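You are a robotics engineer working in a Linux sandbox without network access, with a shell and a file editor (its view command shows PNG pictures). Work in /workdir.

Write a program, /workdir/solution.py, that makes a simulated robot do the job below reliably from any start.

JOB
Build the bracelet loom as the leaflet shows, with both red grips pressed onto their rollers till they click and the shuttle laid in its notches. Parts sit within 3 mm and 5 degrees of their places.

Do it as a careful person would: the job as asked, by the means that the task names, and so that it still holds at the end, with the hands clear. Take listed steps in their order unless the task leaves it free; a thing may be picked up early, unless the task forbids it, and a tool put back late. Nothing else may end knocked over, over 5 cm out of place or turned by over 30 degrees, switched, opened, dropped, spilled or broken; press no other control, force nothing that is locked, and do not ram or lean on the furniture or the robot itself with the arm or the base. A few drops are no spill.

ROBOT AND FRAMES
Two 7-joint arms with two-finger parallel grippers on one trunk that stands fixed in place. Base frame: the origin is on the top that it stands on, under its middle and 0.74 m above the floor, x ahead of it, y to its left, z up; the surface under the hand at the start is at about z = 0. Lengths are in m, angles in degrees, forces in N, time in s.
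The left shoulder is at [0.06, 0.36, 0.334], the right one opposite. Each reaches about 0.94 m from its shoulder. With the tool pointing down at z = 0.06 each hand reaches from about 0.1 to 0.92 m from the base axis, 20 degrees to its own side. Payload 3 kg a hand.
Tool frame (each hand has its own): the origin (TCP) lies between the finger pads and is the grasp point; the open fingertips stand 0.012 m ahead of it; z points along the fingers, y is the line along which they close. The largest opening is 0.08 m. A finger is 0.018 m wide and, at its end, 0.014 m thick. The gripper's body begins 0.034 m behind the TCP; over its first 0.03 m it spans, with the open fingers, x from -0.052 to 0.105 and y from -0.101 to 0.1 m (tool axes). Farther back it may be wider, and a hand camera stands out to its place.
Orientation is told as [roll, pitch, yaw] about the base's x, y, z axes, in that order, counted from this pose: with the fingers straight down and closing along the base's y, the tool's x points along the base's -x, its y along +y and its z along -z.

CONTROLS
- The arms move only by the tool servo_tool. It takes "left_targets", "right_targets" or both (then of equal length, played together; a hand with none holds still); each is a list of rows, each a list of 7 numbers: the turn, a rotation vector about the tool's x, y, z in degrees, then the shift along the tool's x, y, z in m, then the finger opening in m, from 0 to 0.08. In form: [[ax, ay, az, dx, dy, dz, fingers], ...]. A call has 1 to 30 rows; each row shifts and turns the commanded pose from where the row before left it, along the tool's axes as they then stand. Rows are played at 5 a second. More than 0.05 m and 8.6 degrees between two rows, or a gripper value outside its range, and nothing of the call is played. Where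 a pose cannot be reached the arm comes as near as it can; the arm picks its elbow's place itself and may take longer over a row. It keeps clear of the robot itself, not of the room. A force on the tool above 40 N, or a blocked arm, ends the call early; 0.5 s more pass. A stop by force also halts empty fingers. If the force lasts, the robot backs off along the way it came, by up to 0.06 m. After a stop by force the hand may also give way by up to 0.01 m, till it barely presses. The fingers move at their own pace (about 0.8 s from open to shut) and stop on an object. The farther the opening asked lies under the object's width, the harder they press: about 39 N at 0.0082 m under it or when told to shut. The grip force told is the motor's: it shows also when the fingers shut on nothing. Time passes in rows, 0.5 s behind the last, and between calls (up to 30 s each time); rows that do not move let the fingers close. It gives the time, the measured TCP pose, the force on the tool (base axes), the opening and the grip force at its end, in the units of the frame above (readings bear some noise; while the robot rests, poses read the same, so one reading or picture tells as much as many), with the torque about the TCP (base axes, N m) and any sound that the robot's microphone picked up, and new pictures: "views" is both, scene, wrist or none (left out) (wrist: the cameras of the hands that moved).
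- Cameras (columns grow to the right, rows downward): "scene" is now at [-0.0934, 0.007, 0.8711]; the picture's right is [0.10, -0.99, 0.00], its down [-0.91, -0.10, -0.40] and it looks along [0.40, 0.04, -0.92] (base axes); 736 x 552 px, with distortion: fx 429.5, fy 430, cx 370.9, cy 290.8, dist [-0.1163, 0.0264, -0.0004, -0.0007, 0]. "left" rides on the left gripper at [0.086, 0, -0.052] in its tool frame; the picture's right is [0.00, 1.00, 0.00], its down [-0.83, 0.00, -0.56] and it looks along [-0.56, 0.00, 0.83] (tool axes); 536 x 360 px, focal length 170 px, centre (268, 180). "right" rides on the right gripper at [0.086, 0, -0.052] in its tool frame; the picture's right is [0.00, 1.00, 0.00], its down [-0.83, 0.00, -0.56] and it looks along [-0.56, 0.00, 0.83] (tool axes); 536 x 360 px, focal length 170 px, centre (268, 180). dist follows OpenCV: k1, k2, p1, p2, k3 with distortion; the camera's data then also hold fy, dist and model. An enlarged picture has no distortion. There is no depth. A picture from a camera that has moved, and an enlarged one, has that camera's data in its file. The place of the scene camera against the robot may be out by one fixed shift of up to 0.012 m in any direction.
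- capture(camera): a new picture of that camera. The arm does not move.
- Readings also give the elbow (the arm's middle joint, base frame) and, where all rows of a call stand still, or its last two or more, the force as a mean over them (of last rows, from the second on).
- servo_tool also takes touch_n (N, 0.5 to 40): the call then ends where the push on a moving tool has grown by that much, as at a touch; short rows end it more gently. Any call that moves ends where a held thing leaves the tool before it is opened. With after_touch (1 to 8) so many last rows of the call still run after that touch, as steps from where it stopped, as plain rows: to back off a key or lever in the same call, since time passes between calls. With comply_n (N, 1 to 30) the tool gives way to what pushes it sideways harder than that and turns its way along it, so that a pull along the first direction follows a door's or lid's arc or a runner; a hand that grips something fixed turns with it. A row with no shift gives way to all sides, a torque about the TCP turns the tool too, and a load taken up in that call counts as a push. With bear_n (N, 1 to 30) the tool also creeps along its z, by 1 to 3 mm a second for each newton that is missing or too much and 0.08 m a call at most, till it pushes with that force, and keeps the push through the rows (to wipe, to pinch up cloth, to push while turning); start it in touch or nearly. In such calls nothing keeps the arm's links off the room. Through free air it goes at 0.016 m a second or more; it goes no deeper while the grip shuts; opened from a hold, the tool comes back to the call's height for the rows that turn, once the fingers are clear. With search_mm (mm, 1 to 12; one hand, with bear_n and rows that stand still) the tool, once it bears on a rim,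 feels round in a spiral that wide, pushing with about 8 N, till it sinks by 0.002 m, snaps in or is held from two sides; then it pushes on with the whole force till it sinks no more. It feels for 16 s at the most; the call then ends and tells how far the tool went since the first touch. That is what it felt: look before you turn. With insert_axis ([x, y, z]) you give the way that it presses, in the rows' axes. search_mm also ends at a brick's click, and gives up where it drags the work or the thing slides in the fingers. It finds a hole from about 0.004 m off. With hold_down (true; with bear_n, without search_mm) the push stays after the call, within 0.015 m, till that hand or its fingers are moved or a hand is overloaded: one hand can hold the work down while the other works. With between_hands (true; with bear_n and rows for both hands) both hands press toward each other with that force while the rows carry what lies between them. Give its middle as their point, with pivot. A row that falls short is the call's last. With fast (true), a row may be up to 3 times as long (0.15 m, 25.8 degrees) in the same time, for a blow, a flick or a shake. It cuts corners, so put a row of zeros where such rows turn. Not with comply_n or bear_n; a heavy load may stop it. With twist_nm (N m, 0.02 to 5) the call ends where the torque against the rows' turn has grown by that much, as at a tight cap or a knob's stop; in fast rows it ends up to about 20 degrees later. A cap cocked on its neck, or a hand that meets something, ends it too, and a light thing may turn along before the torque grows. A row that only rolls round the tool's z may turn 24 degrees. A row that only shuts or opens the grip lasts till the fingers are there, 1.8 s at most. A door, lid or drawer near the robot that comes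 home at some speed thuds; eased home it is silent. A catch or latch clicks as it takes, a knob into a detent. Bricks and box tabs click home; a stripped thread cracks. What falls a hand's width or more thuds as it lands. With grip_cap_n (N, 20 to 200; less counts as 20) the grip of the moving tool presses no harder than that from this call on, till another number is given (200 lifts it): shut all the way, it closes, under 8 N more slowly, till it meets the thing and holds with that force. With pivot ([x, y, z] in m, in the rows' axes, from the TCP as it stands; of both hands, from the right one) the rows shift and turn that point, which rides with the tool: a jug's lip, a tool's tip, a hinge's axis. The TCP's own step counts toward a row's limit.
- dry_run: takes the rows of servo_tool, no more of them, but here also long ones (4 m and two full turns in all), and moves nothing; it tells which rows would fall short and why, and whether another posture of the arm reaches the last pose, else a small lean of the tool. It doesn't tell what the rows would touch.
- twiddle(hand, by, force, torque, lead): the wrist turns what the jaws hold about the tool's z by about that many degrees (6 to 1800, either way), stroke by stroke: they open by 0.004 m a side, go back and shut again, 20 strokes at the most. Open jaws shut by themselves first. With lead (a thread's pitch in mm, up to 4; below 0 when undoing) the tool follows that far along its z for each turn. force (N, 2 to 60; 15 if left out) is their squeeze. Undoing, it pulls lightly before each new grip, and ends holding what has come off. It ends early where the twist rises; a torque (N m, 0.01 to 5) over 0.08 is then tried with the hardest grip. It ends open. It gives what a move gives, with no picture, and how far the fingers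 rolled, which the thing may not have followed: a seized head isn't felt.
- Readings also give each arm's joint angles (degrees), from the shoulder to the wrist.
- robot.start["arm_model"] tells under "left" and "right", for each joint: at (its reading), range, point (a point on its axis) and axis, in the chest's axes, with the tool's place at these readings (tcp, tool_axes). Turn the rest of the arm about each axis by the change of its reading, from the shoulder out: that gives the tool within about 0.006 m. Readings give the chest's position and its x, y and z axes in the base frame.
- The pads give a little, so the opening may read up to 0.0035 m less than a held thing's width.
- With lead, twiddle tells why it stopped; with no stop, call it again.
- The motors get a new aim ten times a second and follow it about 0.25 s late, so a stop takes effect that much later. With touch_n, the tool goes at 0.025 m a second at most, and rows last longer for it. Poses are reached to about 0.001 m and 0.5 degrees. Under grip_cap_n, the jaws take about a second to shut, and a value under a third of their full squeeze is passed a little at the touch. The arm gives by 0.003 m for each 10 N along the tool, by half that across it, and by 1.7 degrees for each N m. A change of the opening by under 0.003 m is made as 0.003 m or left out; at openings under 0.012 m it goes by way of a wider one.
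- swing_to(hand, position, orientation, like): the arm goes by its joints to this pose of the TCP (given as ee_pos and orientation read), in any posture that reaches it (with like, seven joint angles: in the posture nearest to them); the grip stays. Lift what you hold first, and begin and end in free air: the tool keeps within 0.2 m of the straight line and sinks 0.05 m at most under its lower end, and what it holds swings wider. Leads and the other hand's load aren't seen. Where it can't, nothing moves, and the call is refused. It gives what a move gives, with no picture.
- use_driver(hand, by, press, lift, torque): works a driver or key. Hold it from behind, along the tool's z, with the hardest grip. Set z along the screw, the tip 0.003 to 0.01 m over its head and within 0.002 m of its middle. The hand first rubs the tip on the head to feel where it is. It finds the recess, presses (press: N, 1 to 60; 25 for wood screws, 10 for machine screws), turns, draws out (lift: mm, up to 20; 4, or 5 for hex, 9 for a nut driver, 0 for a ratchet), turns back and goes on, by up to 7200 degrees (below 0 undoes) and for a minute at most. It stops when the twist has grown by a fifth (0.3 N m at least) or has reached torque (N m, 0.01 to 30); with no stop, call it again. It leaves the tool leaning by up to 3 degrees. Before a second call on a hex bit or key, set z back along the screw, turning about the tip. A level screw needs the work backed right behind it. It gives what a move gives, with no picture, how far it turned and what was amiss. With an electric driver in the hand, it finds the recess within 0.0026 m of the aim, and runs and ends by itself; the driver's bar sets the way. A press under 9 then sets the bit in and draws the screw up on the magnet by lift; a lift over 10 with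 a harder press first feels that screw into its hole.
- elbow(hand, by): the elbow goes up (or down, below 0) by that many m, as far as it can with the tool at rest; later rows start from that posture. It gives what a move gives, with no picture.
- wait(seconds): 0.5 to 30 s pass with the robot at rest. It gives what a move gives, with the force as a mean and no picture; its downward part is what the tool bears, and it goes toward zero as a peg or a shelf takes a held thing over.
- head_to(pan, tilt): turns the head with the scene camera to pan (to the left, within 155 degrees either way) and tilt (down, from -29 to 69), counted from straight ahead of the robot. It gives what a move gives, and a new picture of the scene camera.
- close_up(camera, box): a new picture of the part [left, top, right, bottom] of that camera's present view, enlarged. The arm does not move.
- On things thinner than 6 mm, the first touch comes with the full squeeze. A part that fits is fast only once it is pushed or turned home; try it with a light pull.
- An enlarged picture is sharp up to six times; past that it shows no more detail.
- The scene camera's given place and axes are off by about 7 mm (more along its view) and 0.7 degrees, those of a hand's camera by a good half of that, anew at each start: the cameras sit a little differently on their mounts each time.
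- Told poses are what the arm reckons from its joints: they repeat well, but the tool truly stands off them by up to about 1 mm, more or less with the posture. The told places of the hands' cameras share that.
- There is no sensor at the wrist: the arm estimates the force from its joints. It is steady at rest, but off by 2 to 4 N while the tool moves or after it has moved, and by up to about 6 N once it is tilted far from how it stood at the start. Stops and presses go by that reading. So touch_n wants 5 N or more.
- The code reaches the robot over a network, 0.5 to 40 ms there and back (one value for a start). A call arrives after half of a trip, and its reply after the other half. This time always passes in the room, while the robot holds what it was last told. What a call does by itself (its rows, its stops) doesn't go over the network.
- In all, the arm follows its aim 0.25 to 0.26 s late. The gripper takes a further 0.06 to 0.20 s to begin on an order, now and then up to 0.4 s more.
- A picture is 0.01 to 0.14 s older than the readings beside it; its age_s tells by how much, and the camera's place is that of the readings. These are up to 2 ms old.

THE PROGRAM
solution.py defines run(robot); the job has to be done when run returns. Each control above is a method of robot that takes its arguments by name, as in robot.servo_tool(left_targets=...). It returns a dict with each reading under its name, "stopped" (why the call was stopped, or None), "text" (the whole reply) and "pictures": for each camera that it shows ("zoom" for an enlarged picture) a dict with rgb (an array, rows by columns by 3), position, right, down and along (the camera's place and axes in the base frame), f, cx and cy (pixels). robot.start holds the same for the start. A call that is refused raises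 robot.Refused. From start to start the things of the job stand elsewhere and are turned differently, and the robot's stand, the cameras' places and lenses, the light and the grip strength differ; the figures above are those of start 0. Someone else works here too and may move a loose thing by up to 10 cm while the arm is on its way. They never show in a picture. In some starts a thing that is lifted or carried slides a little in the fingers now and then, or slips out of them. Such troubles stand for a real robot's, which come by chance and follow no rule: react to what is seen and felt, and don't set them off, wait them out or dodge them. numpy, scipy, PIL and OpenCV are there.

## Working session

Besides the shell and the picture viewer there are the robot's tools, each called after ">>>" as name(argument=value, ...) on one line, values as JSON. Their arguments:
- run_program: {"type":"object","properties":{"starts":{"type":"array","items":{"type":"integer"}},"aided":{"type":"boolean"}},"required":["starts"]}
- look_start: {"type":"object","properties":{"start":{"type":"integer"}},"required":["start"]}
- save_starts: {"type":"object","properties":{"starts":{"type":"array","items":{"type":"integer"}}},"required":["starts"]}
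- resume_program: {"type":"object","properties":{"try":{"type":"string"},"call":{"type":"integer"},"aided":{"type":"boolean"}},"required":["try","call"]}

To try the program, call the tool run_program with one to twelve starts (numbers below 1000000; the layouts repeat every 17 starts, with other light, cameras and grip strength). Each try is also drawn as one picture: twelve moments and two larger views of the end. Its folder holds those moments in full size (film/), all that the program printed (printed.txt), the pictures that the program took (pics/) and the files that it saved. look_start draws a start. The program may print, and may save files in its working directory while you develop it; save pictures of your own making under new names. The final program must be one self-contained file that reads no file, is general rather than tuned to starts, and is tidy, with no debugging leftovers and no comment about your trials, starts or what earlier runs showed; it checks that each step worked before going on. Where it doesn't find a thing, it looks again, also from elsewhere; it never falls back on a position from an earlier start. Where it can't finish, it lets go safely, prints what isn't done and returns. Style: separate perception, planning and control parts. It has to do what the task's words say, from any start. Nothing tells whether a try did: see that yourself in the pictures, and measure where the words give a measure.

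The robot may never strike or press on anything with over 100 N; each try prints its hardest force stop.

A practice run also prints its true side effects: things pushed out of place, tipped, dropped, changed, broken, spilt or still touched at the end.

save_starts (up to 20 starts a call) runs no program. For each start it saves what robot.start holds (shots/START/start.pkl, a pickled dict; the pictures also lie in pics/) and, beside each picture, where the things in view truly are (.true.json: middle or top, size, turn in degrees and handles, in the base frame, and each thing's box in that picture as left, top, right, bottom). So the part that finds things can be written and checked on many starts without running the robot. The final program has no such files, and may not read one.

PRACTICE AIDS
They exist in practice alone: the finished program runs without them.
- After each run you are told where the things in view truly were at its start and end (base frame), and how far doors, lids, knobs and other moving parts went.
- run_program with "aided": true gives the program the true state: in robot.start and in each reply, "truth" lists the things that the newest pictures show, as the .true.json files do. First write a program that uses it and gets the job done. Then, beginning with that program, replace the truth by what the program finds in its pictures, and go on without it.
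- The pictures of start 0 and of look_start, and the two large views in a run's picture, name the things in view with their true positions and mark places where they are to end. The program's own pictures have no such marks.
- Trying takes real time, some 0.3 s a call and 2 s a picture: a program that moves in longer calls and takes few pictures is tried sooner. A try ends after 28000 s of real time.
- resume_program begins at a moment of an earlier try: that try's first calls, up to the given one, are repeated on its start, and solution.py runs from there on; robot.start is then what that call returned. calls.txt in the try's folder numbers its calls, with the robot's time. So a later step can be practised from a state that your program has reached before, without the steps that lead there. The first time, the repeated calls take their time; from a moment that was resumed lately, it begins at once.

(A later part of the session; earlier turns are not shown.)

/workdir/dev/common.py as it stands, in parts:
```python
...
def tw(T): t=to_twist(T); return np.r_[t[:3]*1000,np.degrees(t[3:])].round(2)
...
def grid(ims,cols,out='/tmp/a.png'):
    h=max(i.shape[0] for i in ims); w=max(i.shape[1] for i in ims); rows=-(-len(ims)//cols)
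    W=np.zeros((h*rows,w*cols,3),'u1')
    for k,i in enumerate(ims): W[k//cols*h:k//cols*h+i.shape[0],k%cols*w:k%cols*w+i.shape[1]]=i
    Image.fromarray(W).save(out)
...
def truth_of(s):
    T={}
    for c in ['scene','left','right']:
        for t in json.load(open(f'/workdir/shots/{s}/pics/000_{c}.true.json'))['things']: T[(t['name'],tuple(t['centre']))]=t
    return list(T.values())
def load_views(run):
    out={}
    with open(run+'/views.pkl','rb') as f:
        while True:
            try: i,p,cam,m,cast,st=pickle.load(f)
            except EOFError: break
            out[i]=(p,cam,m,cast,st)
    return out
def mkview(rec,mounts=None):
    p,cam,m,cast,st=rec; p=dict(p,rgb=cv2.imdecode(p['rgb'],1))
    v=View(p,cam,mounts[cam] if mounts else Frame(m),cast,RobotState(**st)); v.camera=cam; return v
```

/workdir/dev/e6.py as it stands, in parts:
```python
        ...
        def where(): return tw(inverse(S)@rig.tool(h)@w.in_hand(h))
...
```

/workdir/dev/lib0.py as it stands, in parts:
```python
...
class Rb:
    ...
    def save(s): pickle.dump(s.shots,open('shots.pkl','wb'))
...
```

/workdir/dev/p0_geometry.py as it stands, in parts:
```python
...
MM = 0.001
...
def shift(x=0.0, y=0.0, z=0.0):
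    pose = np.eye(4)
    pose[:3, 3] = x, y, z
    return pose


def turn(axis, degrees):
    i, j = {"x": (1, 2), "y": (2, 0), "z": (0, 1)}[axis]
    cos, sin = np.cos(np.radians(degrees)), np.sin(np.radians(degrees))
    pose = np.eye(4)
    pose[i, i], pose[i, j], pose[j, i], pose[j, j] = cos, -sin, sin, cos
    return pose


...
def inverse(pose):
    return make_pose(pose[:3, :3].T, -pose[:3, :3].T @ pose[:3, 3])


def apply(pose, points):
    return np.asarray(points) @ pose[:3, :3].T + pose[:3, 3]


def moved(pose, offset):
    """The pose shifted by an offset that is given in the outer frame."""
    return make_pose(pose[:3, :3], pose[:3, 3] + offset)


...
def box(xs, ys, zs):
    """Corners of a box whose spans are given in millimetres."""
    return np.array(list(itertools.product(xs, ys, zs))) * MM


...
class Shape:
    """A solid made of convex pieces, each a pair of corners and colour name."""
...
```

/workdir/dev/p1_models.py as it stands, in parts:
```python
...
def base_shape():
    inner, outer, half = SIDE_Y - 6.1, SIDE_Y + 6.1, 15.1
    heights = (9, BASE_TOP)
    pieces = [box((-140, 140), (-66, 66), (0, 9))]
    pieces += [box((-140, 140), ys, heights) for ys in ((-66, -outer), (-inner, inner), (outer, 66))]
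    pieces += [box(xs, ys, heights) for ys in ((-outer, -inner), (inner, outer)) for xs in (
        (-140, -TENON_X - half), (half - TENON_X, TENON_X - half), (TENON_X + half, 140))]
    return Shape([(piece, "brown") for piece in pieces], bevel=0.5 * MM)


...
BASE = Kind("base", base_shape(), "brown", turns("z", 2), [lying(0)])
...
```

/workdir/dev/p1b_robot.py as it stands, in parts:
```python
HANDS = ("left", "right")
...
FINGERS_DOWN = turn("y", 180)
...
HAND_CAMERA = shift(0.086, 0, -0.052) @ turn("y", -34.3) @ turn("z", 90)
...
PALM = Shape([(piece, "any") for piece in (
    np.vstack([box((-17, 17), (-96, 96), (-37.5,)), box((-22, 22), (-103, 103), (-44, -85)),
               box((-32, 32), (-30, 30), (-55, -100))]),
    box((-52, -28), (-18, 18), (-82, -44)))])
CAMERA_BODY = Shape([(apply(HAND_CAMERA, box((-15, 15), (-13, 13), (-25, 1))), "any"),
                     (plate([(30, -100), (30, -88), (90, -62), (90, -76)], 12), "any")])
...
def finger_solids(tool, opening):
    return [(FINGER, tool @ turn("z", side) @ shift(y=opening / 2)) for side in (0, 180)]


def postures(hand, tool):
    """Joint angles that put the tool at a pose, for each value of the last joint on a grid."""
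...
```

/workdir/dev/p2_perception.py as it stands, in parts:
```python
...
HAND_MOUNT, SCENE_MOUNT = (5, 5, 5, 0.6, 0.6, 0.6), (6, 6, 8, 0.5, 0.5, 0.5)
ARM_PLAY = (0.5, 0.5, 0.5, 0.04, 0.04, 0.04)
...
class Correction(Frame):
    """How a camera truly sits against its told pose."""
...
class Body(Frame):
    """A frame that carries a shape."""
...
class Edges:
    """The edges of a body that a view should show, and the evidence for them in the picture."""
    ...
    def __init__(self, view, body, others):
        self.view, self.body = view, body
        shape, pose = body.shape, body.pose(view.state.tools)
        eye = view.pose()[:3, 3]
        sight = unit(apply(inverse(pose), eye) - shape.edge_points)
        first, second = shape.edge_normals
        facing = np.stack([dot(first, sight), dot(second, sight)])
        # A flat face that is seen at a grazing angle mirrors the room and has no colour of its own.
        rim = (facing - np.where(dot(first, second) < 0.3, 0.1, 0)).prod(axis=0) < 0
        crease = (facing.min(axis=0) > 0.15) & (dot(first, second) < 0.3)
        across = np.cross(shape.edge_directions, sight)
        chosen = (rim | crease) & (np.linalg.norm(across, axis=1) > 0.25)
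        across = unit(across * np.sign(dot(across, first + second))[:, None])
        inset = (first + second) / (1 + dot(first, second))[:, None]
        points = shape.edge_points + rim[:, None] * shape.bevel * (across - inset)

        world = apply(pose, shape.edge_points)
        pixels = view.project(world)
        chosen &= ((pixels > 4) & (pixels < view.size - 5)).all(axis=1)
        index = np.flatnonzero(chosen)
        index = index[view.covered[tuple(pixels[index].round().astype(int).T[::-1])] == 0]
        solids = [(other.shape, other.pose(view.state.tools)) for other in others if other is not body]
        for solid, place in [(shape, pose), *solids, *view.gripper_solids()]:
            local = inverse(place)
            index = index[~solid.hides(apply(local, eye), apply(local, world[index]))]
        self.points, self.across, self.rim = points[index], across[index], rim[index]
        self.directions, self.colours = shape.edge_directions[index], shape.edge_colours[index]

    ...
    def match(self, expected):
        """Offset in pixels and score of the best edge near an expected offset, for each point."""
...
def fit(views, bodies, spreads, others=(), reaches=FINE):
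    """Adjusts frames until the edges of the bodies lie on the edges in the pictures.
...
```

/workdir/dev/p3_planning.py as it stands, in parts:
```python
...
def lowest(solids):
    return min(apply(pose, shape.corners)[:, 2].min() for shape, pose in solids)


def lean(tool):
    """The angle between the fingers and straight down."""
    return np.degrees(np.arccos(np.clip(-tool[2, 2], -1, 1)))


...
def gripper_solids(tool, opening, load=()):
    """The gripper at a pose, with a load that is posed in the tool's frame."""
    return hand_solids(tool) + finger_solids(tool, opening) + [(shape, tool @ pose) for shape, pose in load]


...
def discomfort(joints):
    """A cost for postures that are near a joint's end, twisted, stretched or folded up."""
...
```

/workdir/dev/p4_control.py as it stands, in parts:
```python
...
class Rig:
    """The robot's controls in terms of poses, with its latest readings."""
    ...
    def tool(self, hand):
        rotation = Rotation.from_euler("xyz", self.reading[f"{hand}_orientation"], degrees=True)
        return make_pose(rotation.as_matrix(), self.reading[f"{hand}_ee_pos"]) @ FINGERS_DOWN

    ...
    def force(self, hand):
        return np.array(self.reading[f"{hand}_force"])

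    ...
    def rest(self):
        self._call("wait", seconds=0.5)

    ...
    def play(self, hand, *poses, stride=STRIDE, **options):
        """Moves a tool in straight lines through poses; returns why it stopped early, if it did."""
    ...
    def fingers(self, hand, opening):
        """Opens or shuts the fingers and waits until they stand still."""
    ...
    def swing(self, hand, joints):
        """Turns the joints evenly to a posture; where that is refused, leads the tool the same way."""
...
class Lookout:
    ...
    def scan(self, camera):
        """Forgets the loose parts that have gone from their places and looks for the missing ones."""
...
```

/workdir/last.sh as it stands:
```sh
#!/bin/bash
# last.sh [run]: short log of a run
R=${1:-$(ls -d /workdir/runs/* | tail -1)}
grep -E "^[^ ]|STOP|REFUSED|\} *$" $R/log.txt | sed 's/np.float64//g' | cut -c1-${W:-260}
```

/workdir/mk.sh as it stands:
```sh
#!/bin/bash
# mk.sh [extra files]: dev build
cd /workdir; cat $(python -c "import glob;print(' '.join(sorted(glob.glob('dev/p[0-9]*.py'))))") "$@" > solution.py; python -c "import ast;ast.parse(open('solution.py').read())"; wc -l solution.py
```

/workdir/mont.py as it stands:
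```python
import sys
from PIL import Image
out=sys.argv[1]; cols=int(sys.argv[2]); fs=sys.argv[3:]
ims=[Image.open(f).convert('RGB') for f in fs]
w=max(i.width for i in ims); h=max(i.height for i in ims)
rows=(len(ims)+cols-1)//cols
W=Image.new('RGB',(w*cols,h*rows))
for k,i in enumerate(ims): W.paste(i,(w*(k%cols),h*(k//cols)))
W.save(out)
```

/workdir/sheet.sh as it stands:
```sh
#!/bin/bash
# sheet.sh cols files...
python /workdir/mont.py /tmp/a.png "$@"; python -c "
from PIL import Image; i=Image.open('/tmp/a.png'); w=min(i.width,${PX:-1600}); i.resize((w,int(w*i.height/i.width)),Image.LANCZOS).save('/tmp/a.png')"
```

```bash
cd /workdir; cat dev/common.py; cat dev/offline.py; ls shots; ls shots/0 shots/0/pics; python - <<'E'
import json
for s in range(17):
    d=json.load(open(f'/workdir/shots/{s}/pics/000_scene.true.json'))
    d=d if isinstance(d,list) else d.get('things',d)
    if s==0: print(d[0])
    print(s,' '.join(f"{t['name'].split()[-1][:4]}({(t.get('middle') or t.get('top'))[0]*100:.0f},{(t.get('middle') or t.get('top'))[1]*100:.0f})" for t in d))
E
```

```text
import pickle,json,time,sys,glob,os
for f in sorted(glob.glob('/workdir/dev/p[0-9]*.py')): exec(compile(open(f).read(),f,'exec'))
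from PIL import Image
np.set_printoptions(suppress=True,linewidth=200,precision=3)
def tw(T): t=to_twist(T); return np.r_[t[:3]*1000,np.degrees(t[3:])].round(2)
def overlay(view,bodies,others=(),s=2,reach=0.001):
    im=cv2.resize(view.image.clip(0,255).astype('u1'),None,fx=s,fy=s,interpolation=cv2.INTER_CUBIC)
    for e in visible_edges([view],bodies,others):
        e.scan(reach); o,sc=e.match(np.zeros(len(e.points)))
        for p,c,r in zip(e.pixels,sc,e.rim):
            cv2.circle(im,tuple((((p+.5)*s-.5)*4).round().astype(int).tolist()),3,((0,255,0) if r else (0,255,255)) if c>.25 else (255,0,0) if r else (255,128,0),-1,cv2.LINE_AA,2)
    return im
def grid(ims,cols,out='/tmp/a.png'):
    h=max(i.shape[0] for i in ims); w=max(i.shape[1] for i in ims); rows=-(-len(ims)//cols)
    W=np.zeros((h*rows,w*cols,3),'u1')
    for k,i in enumerate(ims): W[k//cols*h:k//cols*h+i.shape[0],k%cols*w:k%cols*w+i.shape[1]]=i
    Image.fromarray(W).save(out)
def state_of(st):
    return RobotState({h:np.array(st[h+'_joint angles']) for h in HANDS},{h:make_pose(Rotation.from_euler('xyz',st[h+'_orientation'],degrees=True).as_matrix(),st[h+'_ee_pos'])@FINGERS_DOWN for h in HANDS},{h:st[h+'_finger_gap'] for h in HANDS})
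def truth_of(s):
    T={}
    for c in ['scene','left','right']:
        for t in json.load(open(f'/workdir/shots/{s}/pics/000_{c}.true.json'))['things']: T[(t['name'],tuple(t['centre']))]=t
    return list(T.values())
def load_views(run):
    out={}
    with open(run+'/views.pkl','rb') as f:
        while True:
            try: i,p,cam,m,cast,st=pickle.load(f)
            except EOFError: break
            out[i]=(p,cam,m,cast,st)
    return out
def mkview(rec,mounts=None):
    p,cam,m,cast,st=rec; p=dict(p,rgb=cv2.imdecode(p['rgb'],1))
    v=View(p,cam,mounts[cam] if mounts else Frame(m),cast,RobotState(**st)); v.camera=cam; return v
exec(open('/workdir/dev/common.py').read())
def log(*a): print(*a)
def show(*a): pass
_N=[0,0]
_s=open('/workdir/dev/zdebug.py').read(); exec(_s[_s.index('def restore'):_s.index('#END')] if '#END' in _s else _s[_s.index('def restore'):])
class Fake:
    def __init__(s): s.start=pickle.load(open('/workdir/shots/0/start.pkl','rb'))
def builder(ck,**joints):
    b=Builder(Fake()); restore(b,pickle.load(open(ck,'rb')))
    for h in HANDS: setq(b,h,joints.get(h,PARKED))
    return b
def setq(b,h,q):
    T=joint_frames(h,q)[-1]; r=b.rig.reading
    r[h+'_joint angles']=list(q); r[h+'_ee_pos']=T[:3,3]; r[h+'_orientation']=Rotation.from_matrix((T@FINGERS_DOWN)[:3,:3]).as_euler('xyz',degrees=True)
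0
1
10
11
12
13
14
15
16
2
3
4
5
6
7
8
9
shots/0:
pics
start.pkl

shots/0/pics:
000_left.json
000_left.png
000_left.true.json
000_right.json
000_right.png
000_right.true.json
000_scene.json
000_scene.png
000_scene.true.json
{'name': 'loom base', 'centre': [0.225, 0.032, 0.011], 'size': [0.28, 0.132, 0.022], 'yaw': 176.0, 'tilt': 0, 'foot_top_z': [0.0, 0.022], 'box': [333, 256, 418, 387]}Traceback (most recent call last):
  File "<stdin>", line 6, in <module>
  File "<stdin>", line 6, in <genexpr>
TypeError: 'NoneType' object is not subscriptable
```

```bash
cd /workdir; python - <<'E'
exec(open('/workdir/dev/common.py').read())
for s in range(17):
    d=truth_of(s)
    if s==0: print([ (t['name'],t['size'],t['tilt'],t['yaw']) for t in d])
    P=[(np.array(t['centre'][:2]),np.hypot(*t['size'][:2])/2) for t in d if 'leaf' not in t['name']]
    best=max(((min(np.linalg.norm(np.array([x,y])-c)-r for c,r in P),x,y) for x in np.arange(.26,.4,.02) for y in np.arange(-.5,.5,.02)))
    print(s,np.round(best,2),[ (t['tilt'],t['centre'][2]) for t in d if 'grip' in t['name']])
E
```

```text
[('loom base', [0.28, 0.132, 0.022], 0, 176.0), ('loom side', [0.26, 0.012, 0.068], 0, -69.0), ('warp roller', [0.026, 0.026, 0.121], 90, -105.0), ('warp comb', [0.124, 0.006, 0.032], 0, -78.0), ('loom side', [0.26, 0.012, 0.068], 0, -69.0), ('warp roller', [0.026, 0.026, 0.121], 90, -98.0), ('warp comb', [0.124, 0.006, 0.032], 0, -78.0), ('heddle', [0.12, 0.008, 0.072], 0, -78.0), ('shuttle', [0.15, 0.025, 0.017], 0, -38.0), ('roller grip', [0.034, 0.034, 0.021], 0, -89.0), ('roller grip', [0.034, 0.034, 0.021], 0, 160.0), ('leaflet', [0.42, 0.193, 0.265], 0, -90.0), ('parts rest', [0.21, 0.109, 0.028], 0, -69.0), ('parts rest', [0.066, 0.149, 0.018], 0, -78.0)]
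0 [ 0.13  0.26 -0.5 ] [(0, 0.011), (0, 0.011)]
1 [0.16 0.28 0.48] [(0, 0.011), (0, 0.011)]
2 [ 0.23  0.26 -0.5 ] [(0, 0.011), (0, 0.011)]
3 [ 0.07  0.4  -0.42] [(0, 0.011), (0, 0.011)]
4 [0.16 0.26 0.48] [(0, 0.011), (0, 0.011)]
5 [ 0.15  0.26 -0.5 ] [(0, 0.011), (0, 0.011)]
6 [ 0.1   0.26 -0.5 ] [(0, 0.011), (0, 0.011)]
7 [ 0.1  0.4 -0.5] [(0, 0.011), (0, 0.011)]
8 [0.11 0.26 0.48] [(0, 0.011), (0, 0.011)]
9 [0.08 0.4  0.12] [(0, 0.011), (0, 0.011)]
10 [0.12 0.4  0.48] [(0, 0.011), (0, 0.011)]
11 [ 0.09  0.4  -0.5 ] [(0, 0.011), (0, 0.011)]
12 [0.18 0.4  0.48] [(0, 0.011), (0, 0.011)]
13 [ 0.1   0.26 -0.44] [(0, 0.011)]
14 [ 0.17  0.26 -0.5 ] [(0, 0.011), (0, 0.011)]
15 [ 0.1   0.26 -0.4 ] [(0, 0.011), (0, 0.011)]
16 [ 0.15  0.4  -0.5 ] [(0, 0.011), (0, 0.011)]
```

```bash
cd /workdir; cat > dev/e10.py <<'E'
def run(robot):
    rig=Rig(robot); h='right'
    rig.play(h,moved(rig.aims[h],(0,0,.36-rig.aims[h][2,3])))
    rig.fingers(h,.033)
    for yaw,tilts in ((0,(25,30,34,38,42,50,60)),(-90,(-45,-52,-58,-65,-72,-80))):
      for k,t in enumerate(tilts):
        T=shift(.40,-.46,0)@turn('z',yaw)@FINGERS_DOWN@turn('y',-t)
        z0=-lowest(gripper_solids(T,.033))
        if k==0:
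            q=postures(h,moved(T,(0,0,.25))); rig.swing(h,q[discomfort(q).argmin()])
        rig.play(h,moved(T,(0,0,z0+.02)))
        rig.rest()
        s=rig.play(h,moved(T,(0,0,z0-.02)),stride=.0014,touch_n=5)
        M=rig.tool(h)
        print(t,'camera z',round((M@HAND_CAMERA)[2,3],3),'tcp z %.1f'%(M[2,3]*1000),'lean %.1f'%lean(M),'model lowest: fingers %.1f palm %.1f cam %.1f'%tuple(1000*lowest(x) for x in (finger_solids(M,.033),[(PALM,M)],[(CAMERA_BODY,M)])),rig.force(h),bool(s))
        rig.play(h,moved(rig.aims[h],(0,0,.04)))
      rig.play(h,moved(rig.aims[h],(0,0,.2)))
E
./mk.sh dev/zdebug.py dev/e10.py
```

```text
2311 solution.py
```

>>> run_program(starts=[2], aided=true)

```text
start 2: the program ran to its end; ended at 113 s after 58 calls; force stops 0; side effects: none; picture: runs/022_start2/film.png
truly, at the start (base frame, m): loom base middle [0.311, 0.144, 0.011], turned 173.0 degrees; loom side middle [0.413, 0.439, 0.04], turned -100.0 degrees; warp roller middle [0.273, -0.238, 0.013], turned -91.0 degrees; warp comb middle [0.38, -0.12, 0.022], turned -100.0 degrees; loom side middle [0.477, 0.428, 0.04], turned -100.0 degrees; warp roller middle [0.411, -0.299, 0.013], turned -114.0 degrees; warp comb middle [0.43, -0.128, 0.022], turned -100.0 degrees; heddle middle [0.484, -0.137, 0.042], turned -100.0 degrees; shuttle middle [0.263, 0.34, 0.009], turned 38.0 degrees; roller grip middle [0.197, -0.045, 0.011], turned 17.0 degrees; roller grip middle [0.319, 0.018, 0.011], turned -22.0 degrees; leaflet middle [0.634, 0.15, 0.133], turned -90.0 degrees; parts rest middle [0.445, 0.434, 0.014], turned -100.0 degrees; parts rest middle [0.432, -0.129, 0.009], turned -100.0 degrees
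truly, at the end (base frame, m): loom base middle [0.311, 0.144, 0.011], turned 173.0 degrees; loom side middle [0.413, 0.439, 0.04], turned -100.0 degrees; warp roller middle [0.273, -0.238, 0.013], turned -91.0 degrees; warp comb middle [0.38, -0.12, 0.022], turned -100.0 degrees; loom side middle [0.477, 0.428, 0.04], turned -100.0 degrees; warp roller middle [0.411, -0.299, 0.013], turned -114.0 degrees; warp comb middle [0.43, -0.128, 0.022], turned -100.0 degrees; heddle middle [0.484, -0.137, 0.042], turned -100.0 degrees; shuttle middle [0.263, 0.34, 0.009], turned 38.0 degrees; roller grip middle [0.197, -0.045, 0.011], turned 17.0 degrees; roller grip middle [0.319, 0.018, 0.011], turned -22.0 degrees; parts rest middle [0.445, 0.434, 0.014], turned -100.0 degrees; leaflet middle [0.634, 0.15, 0.133], turned -90.0 degrees; parts rest middle [0.432, -0.129, 0.009], turned -100.0 degrees
25 camera z 0.026 tcp z 15.3 lean 24.9 model lowest: fingers 0.6 palm 42.2 cam 14.6 [-1.  -1.9  0.1] True
30 camera z 0.017 tcp z 15.3 lean 30.1 model lowest: fingers 0.4 palm 39.2 cam 5.0 [ 0.9 -0.5  1.4] True
34 camera z 0.01 tcp z 15.4 lean 34.1 model lowest: fingers 0.3 palm 36.6 cam -2.3 [ 2.3 -1.8 -0.4] True
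38 camera z 0.008 tcp z 19.5 lean 37.7 model lowest: fingers 4.4 palm 38.4 cam -4.7 [ 0.3 -1.  -0.4] True
42 camera z 0.009 tcp z 28.3 lean 42.3 model lowest: fingers 13.3 palm 44.5 cam -4.0 [ 1.2 -2.   0.2] True
50 camera z 0.009 tcp z 40.8 lean 49.5 model lowest: fingers 26.2 palm 52.2 cam -3.9 [ 1.  -1.2 -0.8] True
60 camera z 0.012 tcp z 60.5 lean 60.2 model lowest: fingers 46.6 palm 59.9 cam -3.3 [ 0.6 -0.6  3.1] True
-45 camera z 0.113 tcp z 15.2 lean 44.9 model lowest: fingers 0.3 palm 9.6 cam 98.7 [ 2.   0.1 -1.2] True
-52 camera z 0.115 tcp z 14.8 lean 52.0 model lowest: fingers 0.3 palm 0.9 cam 92.6 [ 0.4 -2.  -2.6] True
-58 camera z 0.115 tcp z 14.1 lean 58.1 model lowest: fingers 0.1 palm -6.8 cam 86.1 [ 2.7  0.1 -1.4] True
-65 camera z 0.113 tcp z 13.4 lean 65.1 model lowest: fingers 0.2 palm -15.2 cam 77.7 [ 1.2 -1.7 -1.8] True
-72 camera z 0.115 tcp z 16.8 lean 72.0 model lowest: fingers 4.5 palm -19.1 cam 72.5 [ 1.4 -0.1 -2.6] False
-80 camera z 0.116 tcp z 22.5 lean 79.9 model lowest: fingers 11.4 palm -21.0 cam 67.4 [ 0.5 -1.3 -3. ] False
```

```bash
cd /workdir; cat > dev/t_bias.py <<'E'
exec(open('/workdir/dev/common.py').read())
import collections
acc=collections.defaultdict(list)
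for s in (5,1,2,7):
    R=f'/workdir/runs/021_start{s}'; V=load_views(R); ck=pickle.load(open(sorted(glob.glob(R+'/ck*.pkl'),key=lambda f:int(f.split('ck')[-1][:-4]))[0],'rb'))
    base=Body(BASE.shape,ck['base']); mounts={c:Correction() for c in ck['mounts']}
    for c in mounts: mounts[c].local=ck['mounts'][c]
    views=[mkview(V[i],mounts) for i in range(2,8)]
    print([round(v.focal) for v in views])
    for v in views:
        e=Edges(v,base,[]); e.scan(.002); o,sc=e.match(np.zeros(len(e.points)))
        mm=o/e.scale*1000; P=e.points*1000
        for p,m,c,r,d in zip(P,mm,sc,e.rim,e.directions):
            if c<.3 and r or c<.15: continue
            outer=abs(p[0])>138 or abs(p[1])>64
            acc[('outer' if outer else 'hole','rim' if r else 'crease','xyz'[np.argmax(abs(d))],'top' if p[2]>20 else 'bot' if p[2]<2 else 'mid')].append(m)
for k in sorted(acc): print(k,len(acc[k]),np.median(acc[k]).round(2),np.std(acc[k]).round(2))
# focal scan
for s in (5,1,2,7):
    R=f'/workdir/runs/021_start{s}'; V=load_views(R); ck=pickle.load(open(sorted(glob.glob(R+'/ck*.pkl'),key=lambda f:int(f.split('ck')[-1][:-4]))[0],'rb'))
    for k in (.98,.99,1,1.01):
        base=Body(BASE.shape,ck['base']); mounts={c:Correction() for c in ck['mounts']}
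        for c in mounts: mounts[c].local=ck['mounts'][c]
        views=[mkview(V[i],mounts) for i in range(2,8)]
        for v in views: v.focal*=k
        fit(views,[base],{base:(20,20,.01,.01,.01,5),**{mounts[h]:HAND_MOUNT for h in HANDS},**{v.play:ARM_PLAY for v in views}})
        res=[]
        for v in views:
            e=Edges(v,base,[]); e.scan(.001); o,sc=e.match(np.zeros(len(e.points))); res+=list(o[(sc>.3)&e.rim])
        print(s,k,'res',np.mean(np.abs(res)).round(3),'play',np.sqrt(np.mean([tw(v.play.local)[:3]**2 for v in views])).round(3),tw(mounts['left'].local),tw(mounts['right'].local))
E
python dev/t_bias.py
```

```text
[269, 236, 210, 253, 235, 236]
[244, 233, 240, 239, 234, 243]
[233, 270, 234, 234, 246, 234]
[238, 234, 245, 245, 233, 238]
('hole', 'crease', 'x', 'top') 1228 -0.11 0.88
('hole', 'crease', 'y', 'top') 464 0.3 1.03
('hole', 'rim', 'x', 'top') 2127 0.24 0.63
('hole', 'rim', 'y', 'top') 797 0.24 0.73
('outer', 'crease', 'x', 'top') 1110 -0.39 0.49
('outer', 'rim', 'x', 'bot') 1413 -1.19 0.5
('outer', 'rim', 'x', 'top') 6689 -0.02 0.47
('outer', 'rim', 'y', 'bot') 88 -0.41 0.32
('outer', 'rim', 'y', 'top') 4016 0.05 0.57
('outer', 'rim', 'z', 'bot') 9 -0.4 0.47
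('outer', 'rim', 'z', 'mid') 247 -0.15 0.66
('outer', 'rim', 'z', 'top') 16 -0.22 0.6
5 0.98 res 0.275 play 0.763 [-1.56  1.98 -3.02 -0.05  0.65 -0.43] [-3.06 -1.53  2.    0.25  0.53 -0.65]
5 0.99 res 0.24 play 0.375 [ 0.13  2.88 -3.36  0.24  0.24 -0.57] [-3.3  -2.28 -0.16  0.05  0.58 -0.67]
5 1 res 0.238 play 0.361 [ 0.23  1.8  -5.77 -0.01  0.2  -0.57] [-3.46 -3.13 -2.33 -0.15  0.62 -0.69]
5 1.01 res 0.252 play 0.385 [ 0.32  0.7  -8.15 -0.26  0.16 -0.56] [-3.6  -4.05 -4.5  -0.37  0.66 -0.7 ]
1 0.98 res 0.405 play 0.405 [-4.34  0.7   3.02  0.05  0.39 -0.59] [-0.36  0.68  2.48  0.13  0.4  -0.4 ]
1 0.99 res 0.316 play 0.368 [-2.23  2.98  2.07  0.45 -0.09 -0.25] [-0.42  0.16  0.27 -0.02  0.37 -0.17]
1 1 res 0.344 play 0.299 [-2.45  2.   -0.1   0.19 -0.09 -0.15] [-0.65 -0.83 -2.06 -0.24  0.42 -0.23]
1 1.01 res 0.329 play 0.363 [-2.54  1.14 -2.27 -0.02 -0.09 -0.1 ] [-0.46 -2.1  -4.42 -0.5   0.39 -0.35]
2 0.98 res 0.327 play 0.835 [-1.24 -1.33 -2.05  0.03 -0.28 -0.06] [-2.76 -2.15 -2.95  0.45 -0.04 -0.21]
2 0.99 res 0.313 play 0.453 [-2.09 -1.89 -2.56  0.01 -0.   -0.13] [-2.83 -2.75 -5.12  0.29 -0.02 -0.32]
2 1 res 0.314 play 0.49 [-1.96 -2.6  -4.7  -0.18 -0.01 -0.15] [-2.7  -3.39 -7.26  0.11 -0.06 -0.31]
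2 1.01 res 0.338 play 0.544 [-1.84 -3.33 -6.84 -0.36 -0.01 -0.18] [-2.63 -4.07 -9.39 -0.07 -0.09 -0.29]
7 0.98 res 0.337 play 0.4 [-2.98  2.85 -0.96  0.75  0.3   0.19] [ 3.41 -2.17  4.58  0.49  0.07 -0.4 ]
7 0.99 res 0.338 play 0.322 [-2.83  2.28 -3.09  0.58  0.25  0.21] [ 3.42 -2.9   2.44  0.3   0.08 -0.39]
7 1 res 0.361 play 0.268 [-2.64  1.6  -5.22  0.4   0.17  0.33] [ 4.28 -2.62  0.93  0.26 -0.03 -0.32]
7 1.01 res 0.384 play 0.239 [-2.6   0.74 -7.41  0.19  0.15  0.36] [ 4.36 -3.52 -1.21  0.03 -0.03 -0.33]
```

```bash
cd /workdir; cat > dev/t_bias2.py <<'E'
exec(open('/workdir/dev/common.py').read())
import collections
ims=[]
for s in (5,1,2,7):
    R=f'/workdir/runs/021_start{s}'; V=load_views(R); ck=pickle.load(open(sorted(glob.glob(R+'/ck*.pkl'),key=lambda f:int(f.split('ck')[-1][:-4]))[0],'rb'))
    C=apply(ck['base'],box((-140,140),(-66,66),(11,))); best=[]
    for i,(p,cam,m,cast,st) in V.items():
        if cam=='scene' or i>110: continue
        T=st['tools'][cam]@HAND_CAMERA@m; q=apply(inverse(T),C); px=q[:,:2]/q[:,2:]*p['f']+(p['cx'],p['cy'])
        eye=apply(inverse(ck['base']),T[:3,3])
        for k in range(4):
            c=apply(inverse(ck['base']),C[k]); out=(eye-c)[:2]*np.sign(c[:2])
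            if q[k,2]>0 and 50<px[k,0]<490 and 50<px[k,1]<310 and out.max()>.04: best.append((p['f']/q[k,2],i,px[k]))
    for sc,i,px in sorted(best,key=lambda b:-b[0])[:7:3]:
        im=cv2.imdecode(V[i][0]['rgb'],1); x,y=px.astype(int); ims.append(cv2.resize((im[y-50:y+50,x-50:x+50]**.7*255**.3).astype('u1'),None,fx=4,fy=4,interpolation=cv2.INTER_CUBIC))
grid(ims,4)
E
python dev/t_bias2.py
```

```text
(no output)
```

View /tmp/a.png

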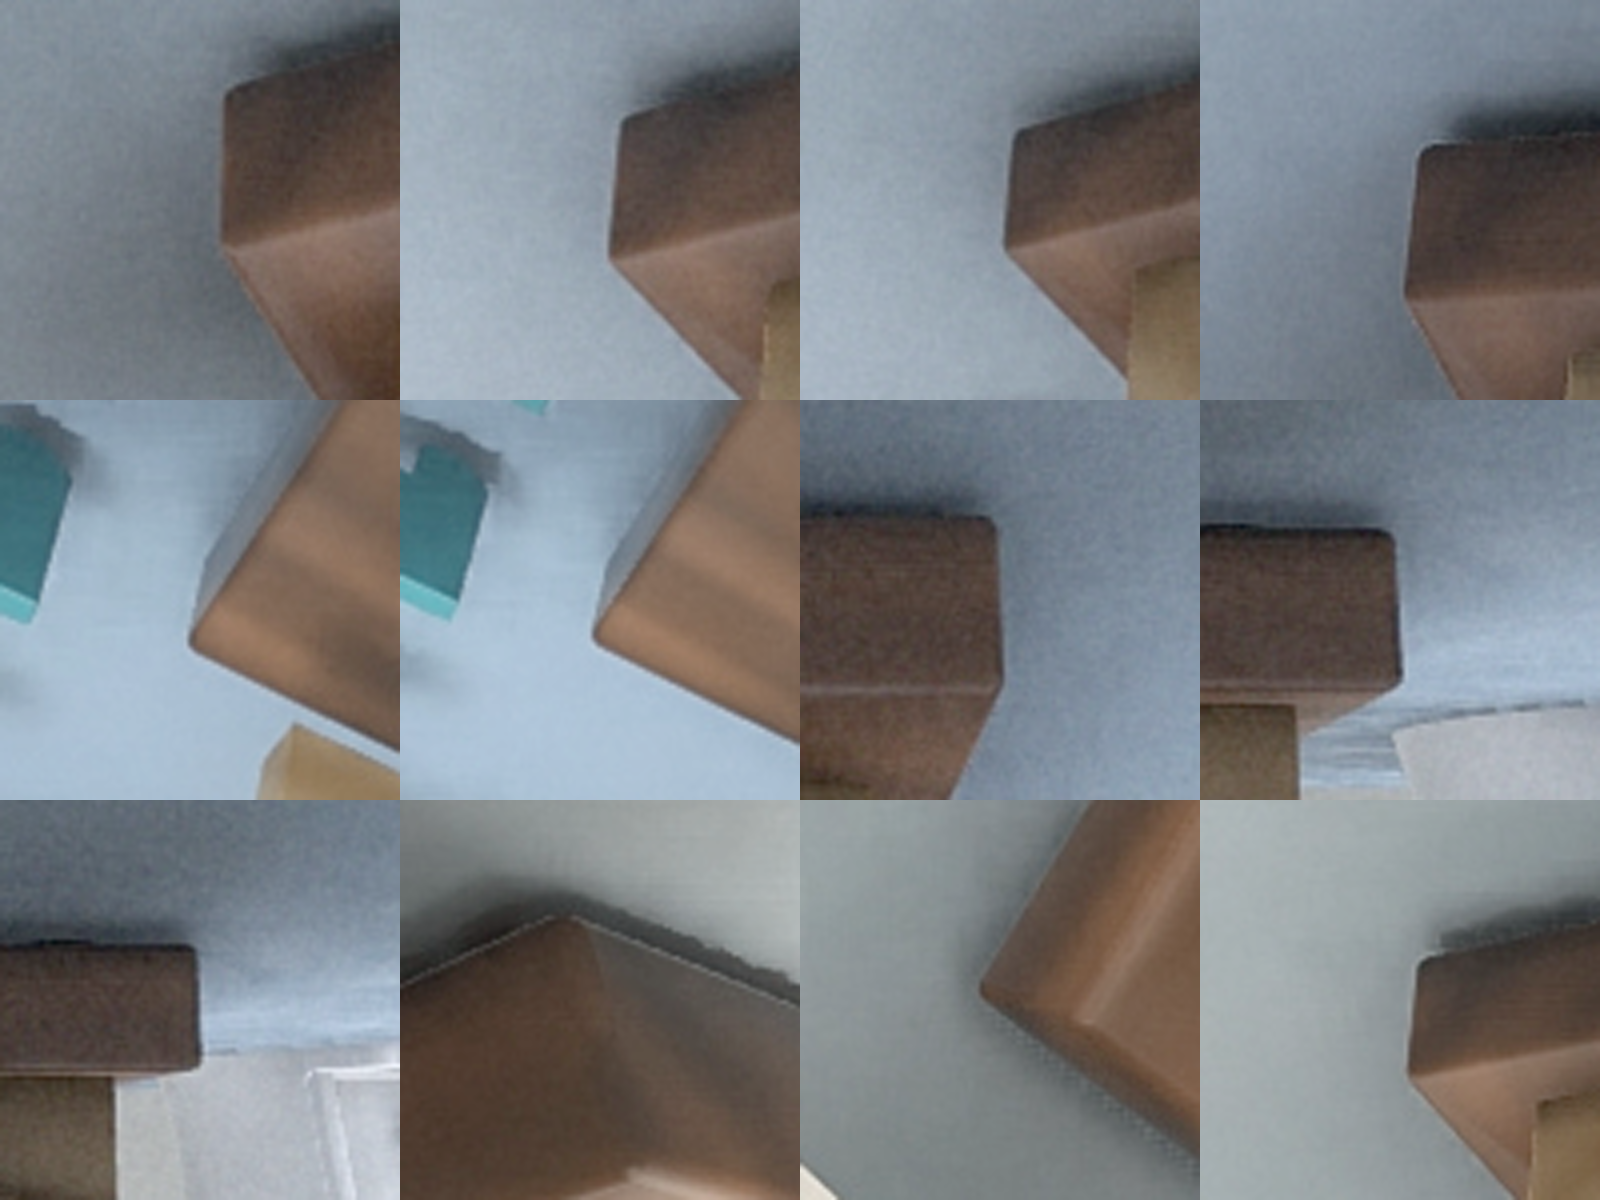

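```bash
cd /workdir; cat > dev/t_bias3.py <<'E'
src=open('/workdir/dev/common.py').read()
exec(src)
exec(open('/workdir/dev/p2_perception.py').read().replace('rim[:, None] * shape.bevel','(rim * shape.bevel)[:, None]'))
import collections
P=BASE.shape.edge_points*1000; outer=(abs(P[:,0])>138)|(abs(P[:,1])>64)
D=[]
for s in (5,1,2,7,0,14):
    R=f'/workdir/runs/021_start{s}'; V=load_views(R); ck=pickle.load(open(sorted(glob.glob(R+'/ck*.pkl'),key=lambda f:int(f.split('ck')[-1][:-4]))[0],'rb')); D.append(([V[i] for i in range(2,8)],ck))
for bo,bi in ((.5,.5),(1.5,1.5),(2,2),(1.5,.5),(2,.5),(2.5,.5),(2,0)):
    BASE.shape.bevel=np.where(outer,bo,bi)*MM; acc=collections.defaultdict(list); res=[]; dm=[]; pl=[]; ms=[]
    for V,ck in D:
        base=Body(BASE.shape,ck['base']); mounts={c:Correction() for c in ck['mounts']}
        for c in mounts: mounts[c].local=ck['mounts'][c]
        views=[mkview(v,mounts) for v in V]
        fit(views,[base],{base:(20,20,.01,.01,.01,5),**{mounts[h]:HAND_MOUNT for h in HANDS},**{v.play:ARM_PLAY for v in views}})
        dm+=[tw(mounts[h].local)-tw(ck['mounts'][h]) for h in HANDS]; pl+=[tw(v.play.local)[:3] for v in views]; ms+=[tw(mounts[h].local) for h in HANDS]
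        for v in views:
            e=Edges(v,base,[]); e.scan(.002); o,sc=e.match(np.zeros(len(e.points))); res+=list(o[(sc>.3)&e.rim])
            for p,m,c,r in zip(e.points*1000,o/e.scale*1000,sc,e.rim):
                if c<.3 and r or c<.15: continue
                acc[('O' if abs(p[0])>136 or abs(p[1])>62 else 'H')+('r' if r else 'c')+('t' if p[2]>19 else 'b' if p[2]<3 else 'm')].append(m)
    print(bo,bi,'res',np.median(np.abs(res)).round(3),'play',np.std(pl).round(3),'dm',np.mean(dm,0),'m',np.mean(ms,0),{k:float(np.median(a).round(2)) for k,a in sorted(acc.items()) if len(a)>100})
E
python dev/t_bias3.py
```

```text
0.5 0.5 res 0.179 play 0.361 dm [ 0.078  0.086  0.058  0.013 -0.014  0.011] m [-1.468 -0.443 -2.438  0.054  0.113 -0.203] {'Hct': 0.07, 'Hrt': 0.25, 'Oct': -0.24, 'Orb': -0.75, 'Orm': -0.05, 'Ort': -0.01}
1.5 1.5 res 0.175 play 0.358 dm [-0.082 -0.325  0.703 -0.014  0.021 -0.011] m [-1.628 -0.854 -1.793  0.027  0.148 -0.225] {'Hct': 0.29, 'Hrt': 0.28, 'Oct': -0.09, 'Orb': -0.56, 'Orm': 0.2, 'Ort': -0.01}
2 2 res 0.182 play 0.363 dm [-0.117 -0.723  0.947 -0.065  0.032 -0.03 ] m [-1.663 -1.252 -1.548 -0.024  0.159 -0.244] {'Hct': 0.4, 'Hrt': 0.28, 'Oct': 0.04, 'Orb': -0.44, 'Orm': 0.37, 'Ort': -0.01}
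1.5 0.5 res 0.161 play 0.346 dm [-0.042 -0.217  0.736  0.005  0.013 -0.015] m [-1.589 -0.746 -1.76   0.046  0.141 -0.229] {'Hct': 0.24, 'Hrt': 0.11, 'Oct': -0.16, 'Orb': -0.61, 'Orm': 0.12, 'Ort': -0.01}
2 0.5 res 0.158 play 0.337 dm [-0.051 -0.511  1.018 -0.029  0.016 -0.012] m [-1.598 -1.04  -1.478  0.012  0.143 -0.226] {'Hct': 0.31, 'Hrt': 0.04, 'Oct': -0.11, 'Orb': -0.5, 'Orm': 0.24, 'Ort': -0.0}
2.5 0.5 res 0.154 play 0.331 dm [-0.077 -0.813  1.292 -0.064  0.024 -0.025] m [-1.623 -1.343 -1.203 -0.023  0.152 -0.239] {'Hct': 0.41, 'Hrt': -0.04, 'Oct': -0.02, 'Orb': -0.41, 'Orm': 0.37, 'Ort': -0.0}
2 0 res 0.152 play 0.334 dm [-0.034 -0.464  1.028 -0.023  0.012 -0.009] m [-1.581 -0.993 -1.467  0.018  0.14  -0.223] {'Hct': 0.29, 'Hrt': -0.05, 'Oct': -0.14, 'Orb': -0.51, 'Orm': 0.23, 'Ort': 0.0}
```

```bash
cd /workdir; python - <<'E'
import re
p='dev/p1_models.py'; s=open(p).read()
s=s.replace('''    return Shape([(piece, "brown") for piece in pieces], bevel=0.5 * MM)
''','''    shape = Shape([(piece, "brown") for piece in pieces])
    on_outside = (np.abs(shape.edge_points[:, :2]) > shape.high[:2] - MM).any(axis=1)
    shape.bevel = 2.3 * MM * on_outside
    return shape
''')
open(p,'w').write(s)
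p='dev/p2_perception.py'; s=open(p).read()
s=s.replace('rim[:, None] * shape.bevel','(rim * shape.bevel)[:, None]'); open(p,'w').write(s)
E
W=170 ./last.sh runs/021_start2 | sed -n '/===== left comb/,$p' | head -24; grep -B3 "INSPECT left comb" runs/021_start2/log.txt | grep view | head -2; grep -B1 "confirm roller" runs/021_start4/log.txt | head -5;  grep -B1 "found roller 0.74" runs/021_start4/log.txt | head -4; python -c "
exec(open('/workdir/dev/common.py').read())
print([t for t in truth_of(4) if 'warp roller' in t['name']])"
```

```text
===== left comb right 2.1 lean 0
confirm comb 0.94 [ 2.6   0.06  0.    0.    0.   -0.23]
confirm comb 0.96 [ 0.08 -0.18  0.    0.    0.    0.08]
hold 0.92 [-1.03 -0.13  0.48 -0.01 -0.67  0.15]
deliver comb right 0.3 lean 1 
loom [0.7  0.92 0.94 0.64] [array([ 0.33, -0.17, -0.88, -0.04, -0.05,  0.21])] base [ 1.56 -2.25  0.84  0.01 -0.03  0.05] play [ 1.    0.33 -0.18]
loom [0.29 0.88 0.93 0.59] [array([ 0.3 , -0.17, -0.85, -0.1 ,  0.08,  0.22])] base [-0.12 -0.01  0.89  0.02 -0.    0.03] play [ 1.04  0.42 -0.37]
loom [0.27 0.89 0.92 0.59] [array([ 0.22, -0.19, -0.61, -0.14,  0.03,  0.22])] base [-0.17 -0.01  1.04  0.03  0.    0.01] play [ 1.05  0.6  -0.39]
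  #477 t689.5 servo_tool right 13 {'touch_n': 7} [0.2472, 0.153, 0.0961] [0.1, 0.0, 82.9] F [-0.7, -1.7, 2.3] M [0.18, 0.02, 0.04] g 0.0053  STOP stopped in row 13 (right
felt -0.13 [-0.28 -0.23  0.13 -0.24  0.16 -0.1 ]
loom [0.47 0.81 0.94 0.47] [array([-67.88,   0.82,  56.11,  -3.07,   5.42, -89.74])] base [-0.28  0.03  1.03  0.01  0.03 -0.05] play [0.88 0.84 0.47]
INSPECT left comb [-0.82 -2.88 -1.89 -5.4   1.5   0.18] 0.68
SETBACK the left comb does not sit right
CHECKPOINT 488 cpu 120
===== left comb right 0.6 lean 6
confirm comb 0.84 [ 0.11  0.27  0.03  0.    0.01 -0.13]
confirm comb 0.72 [-0.3  -0.26 -0.03 -0.01 -0.03  0.32]
hold 0.91 [ 0.82 -0.22 -2.86  0.07  2.25  0.22]
deliver comb right 0.3 lean 2 
loom [0.63 0.85 0.78 0.66] [array([ 0.07, -0.16, -1.78,  0.08,  1.62,  0.28])] base [-0.43 -0.03  0.71  0.01 -0.02  0.19] play [1.16 0.28 0.3 ]
loom [0.28 0.81 0.79 0.71] [array([ 0.11, -0.18, -1.91,  0.09,  1.63,  0.27])] base [ 0.05 -0.23  1.08  0.01 -0.02 -0.  ] play [ 1.41  0.56 -0.15]
loom [0.32 0.8  0.78 0.69] [array([ 0.19, -0.18, -1.65,  0.12,  1.51,  0.29])] base [-0.2   0.14  0.95  0.01 -0.02  0.02] play [ 1.28  0.38 -0.13]
  #514 t733.9 servo_tool right 13 {'touch_n': 7} [0.246, 0.1523, 0.0851] [-0.1, -1.7, 83.2] F [-1.4, -1.3, 0.5] M [0.14, -0.17, 0.0] g 0.0053  STOP stopped in row 13 (rig
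felt -0.09 [ 0.43 -0.01  0.08  0.19 -0.11 -0.17]
  #481 view 145 right
  #482 view 146 left
  #153 view 52 right
confirm roller 0.23 [-0.13  0.58  0.    0.    0.    1.61]
--
  #167 view 55 right
confirm roller 0.35 [ 1.41  0.73  0.    0.    0.   -0.3 ]
  #161 view 54 scene
found roller 0.74 [ 387.33 -426.18   13.      0.      0.    174.74]
--
  #189 view 60 scene
[{'name': 'warp roller', 'centre': [0.38, -0.419, 0.013], 'size': [0.026, 0.026, 0.121], 'yaw': -95.0, 'tilt': 90, 'foot_top_z': [0.0, 0.026], 'box': [305, 42, 329, 117]}, {'name': 'warp roller', 'centre': [0.31, -0.503, 0.013], 'size': [0.026, 0.026, 0.121], 'yaw': -123.0, 'tilt': 90, 'foot_top_z': [0.0, 0.026], 'box': [252, 0, 293, 72]}]
```

```bash
cd /workdir; python - <<'E'
exec(open('/workdir/dev/common.py').read())
V=load_views('runs/021_start4'); Image.fromarray(cv2.imdecode(V[54][0]['rgb'],1)).resize((720,540)).save('/tmp/s.jpg')
E
./sheet.sh 2 runs/021_start2/o145.jpg runs/021_start2/o146.jpg runs/021_start4/o055.jpg /tmp/s.jpg
```

```text
(no output)
```

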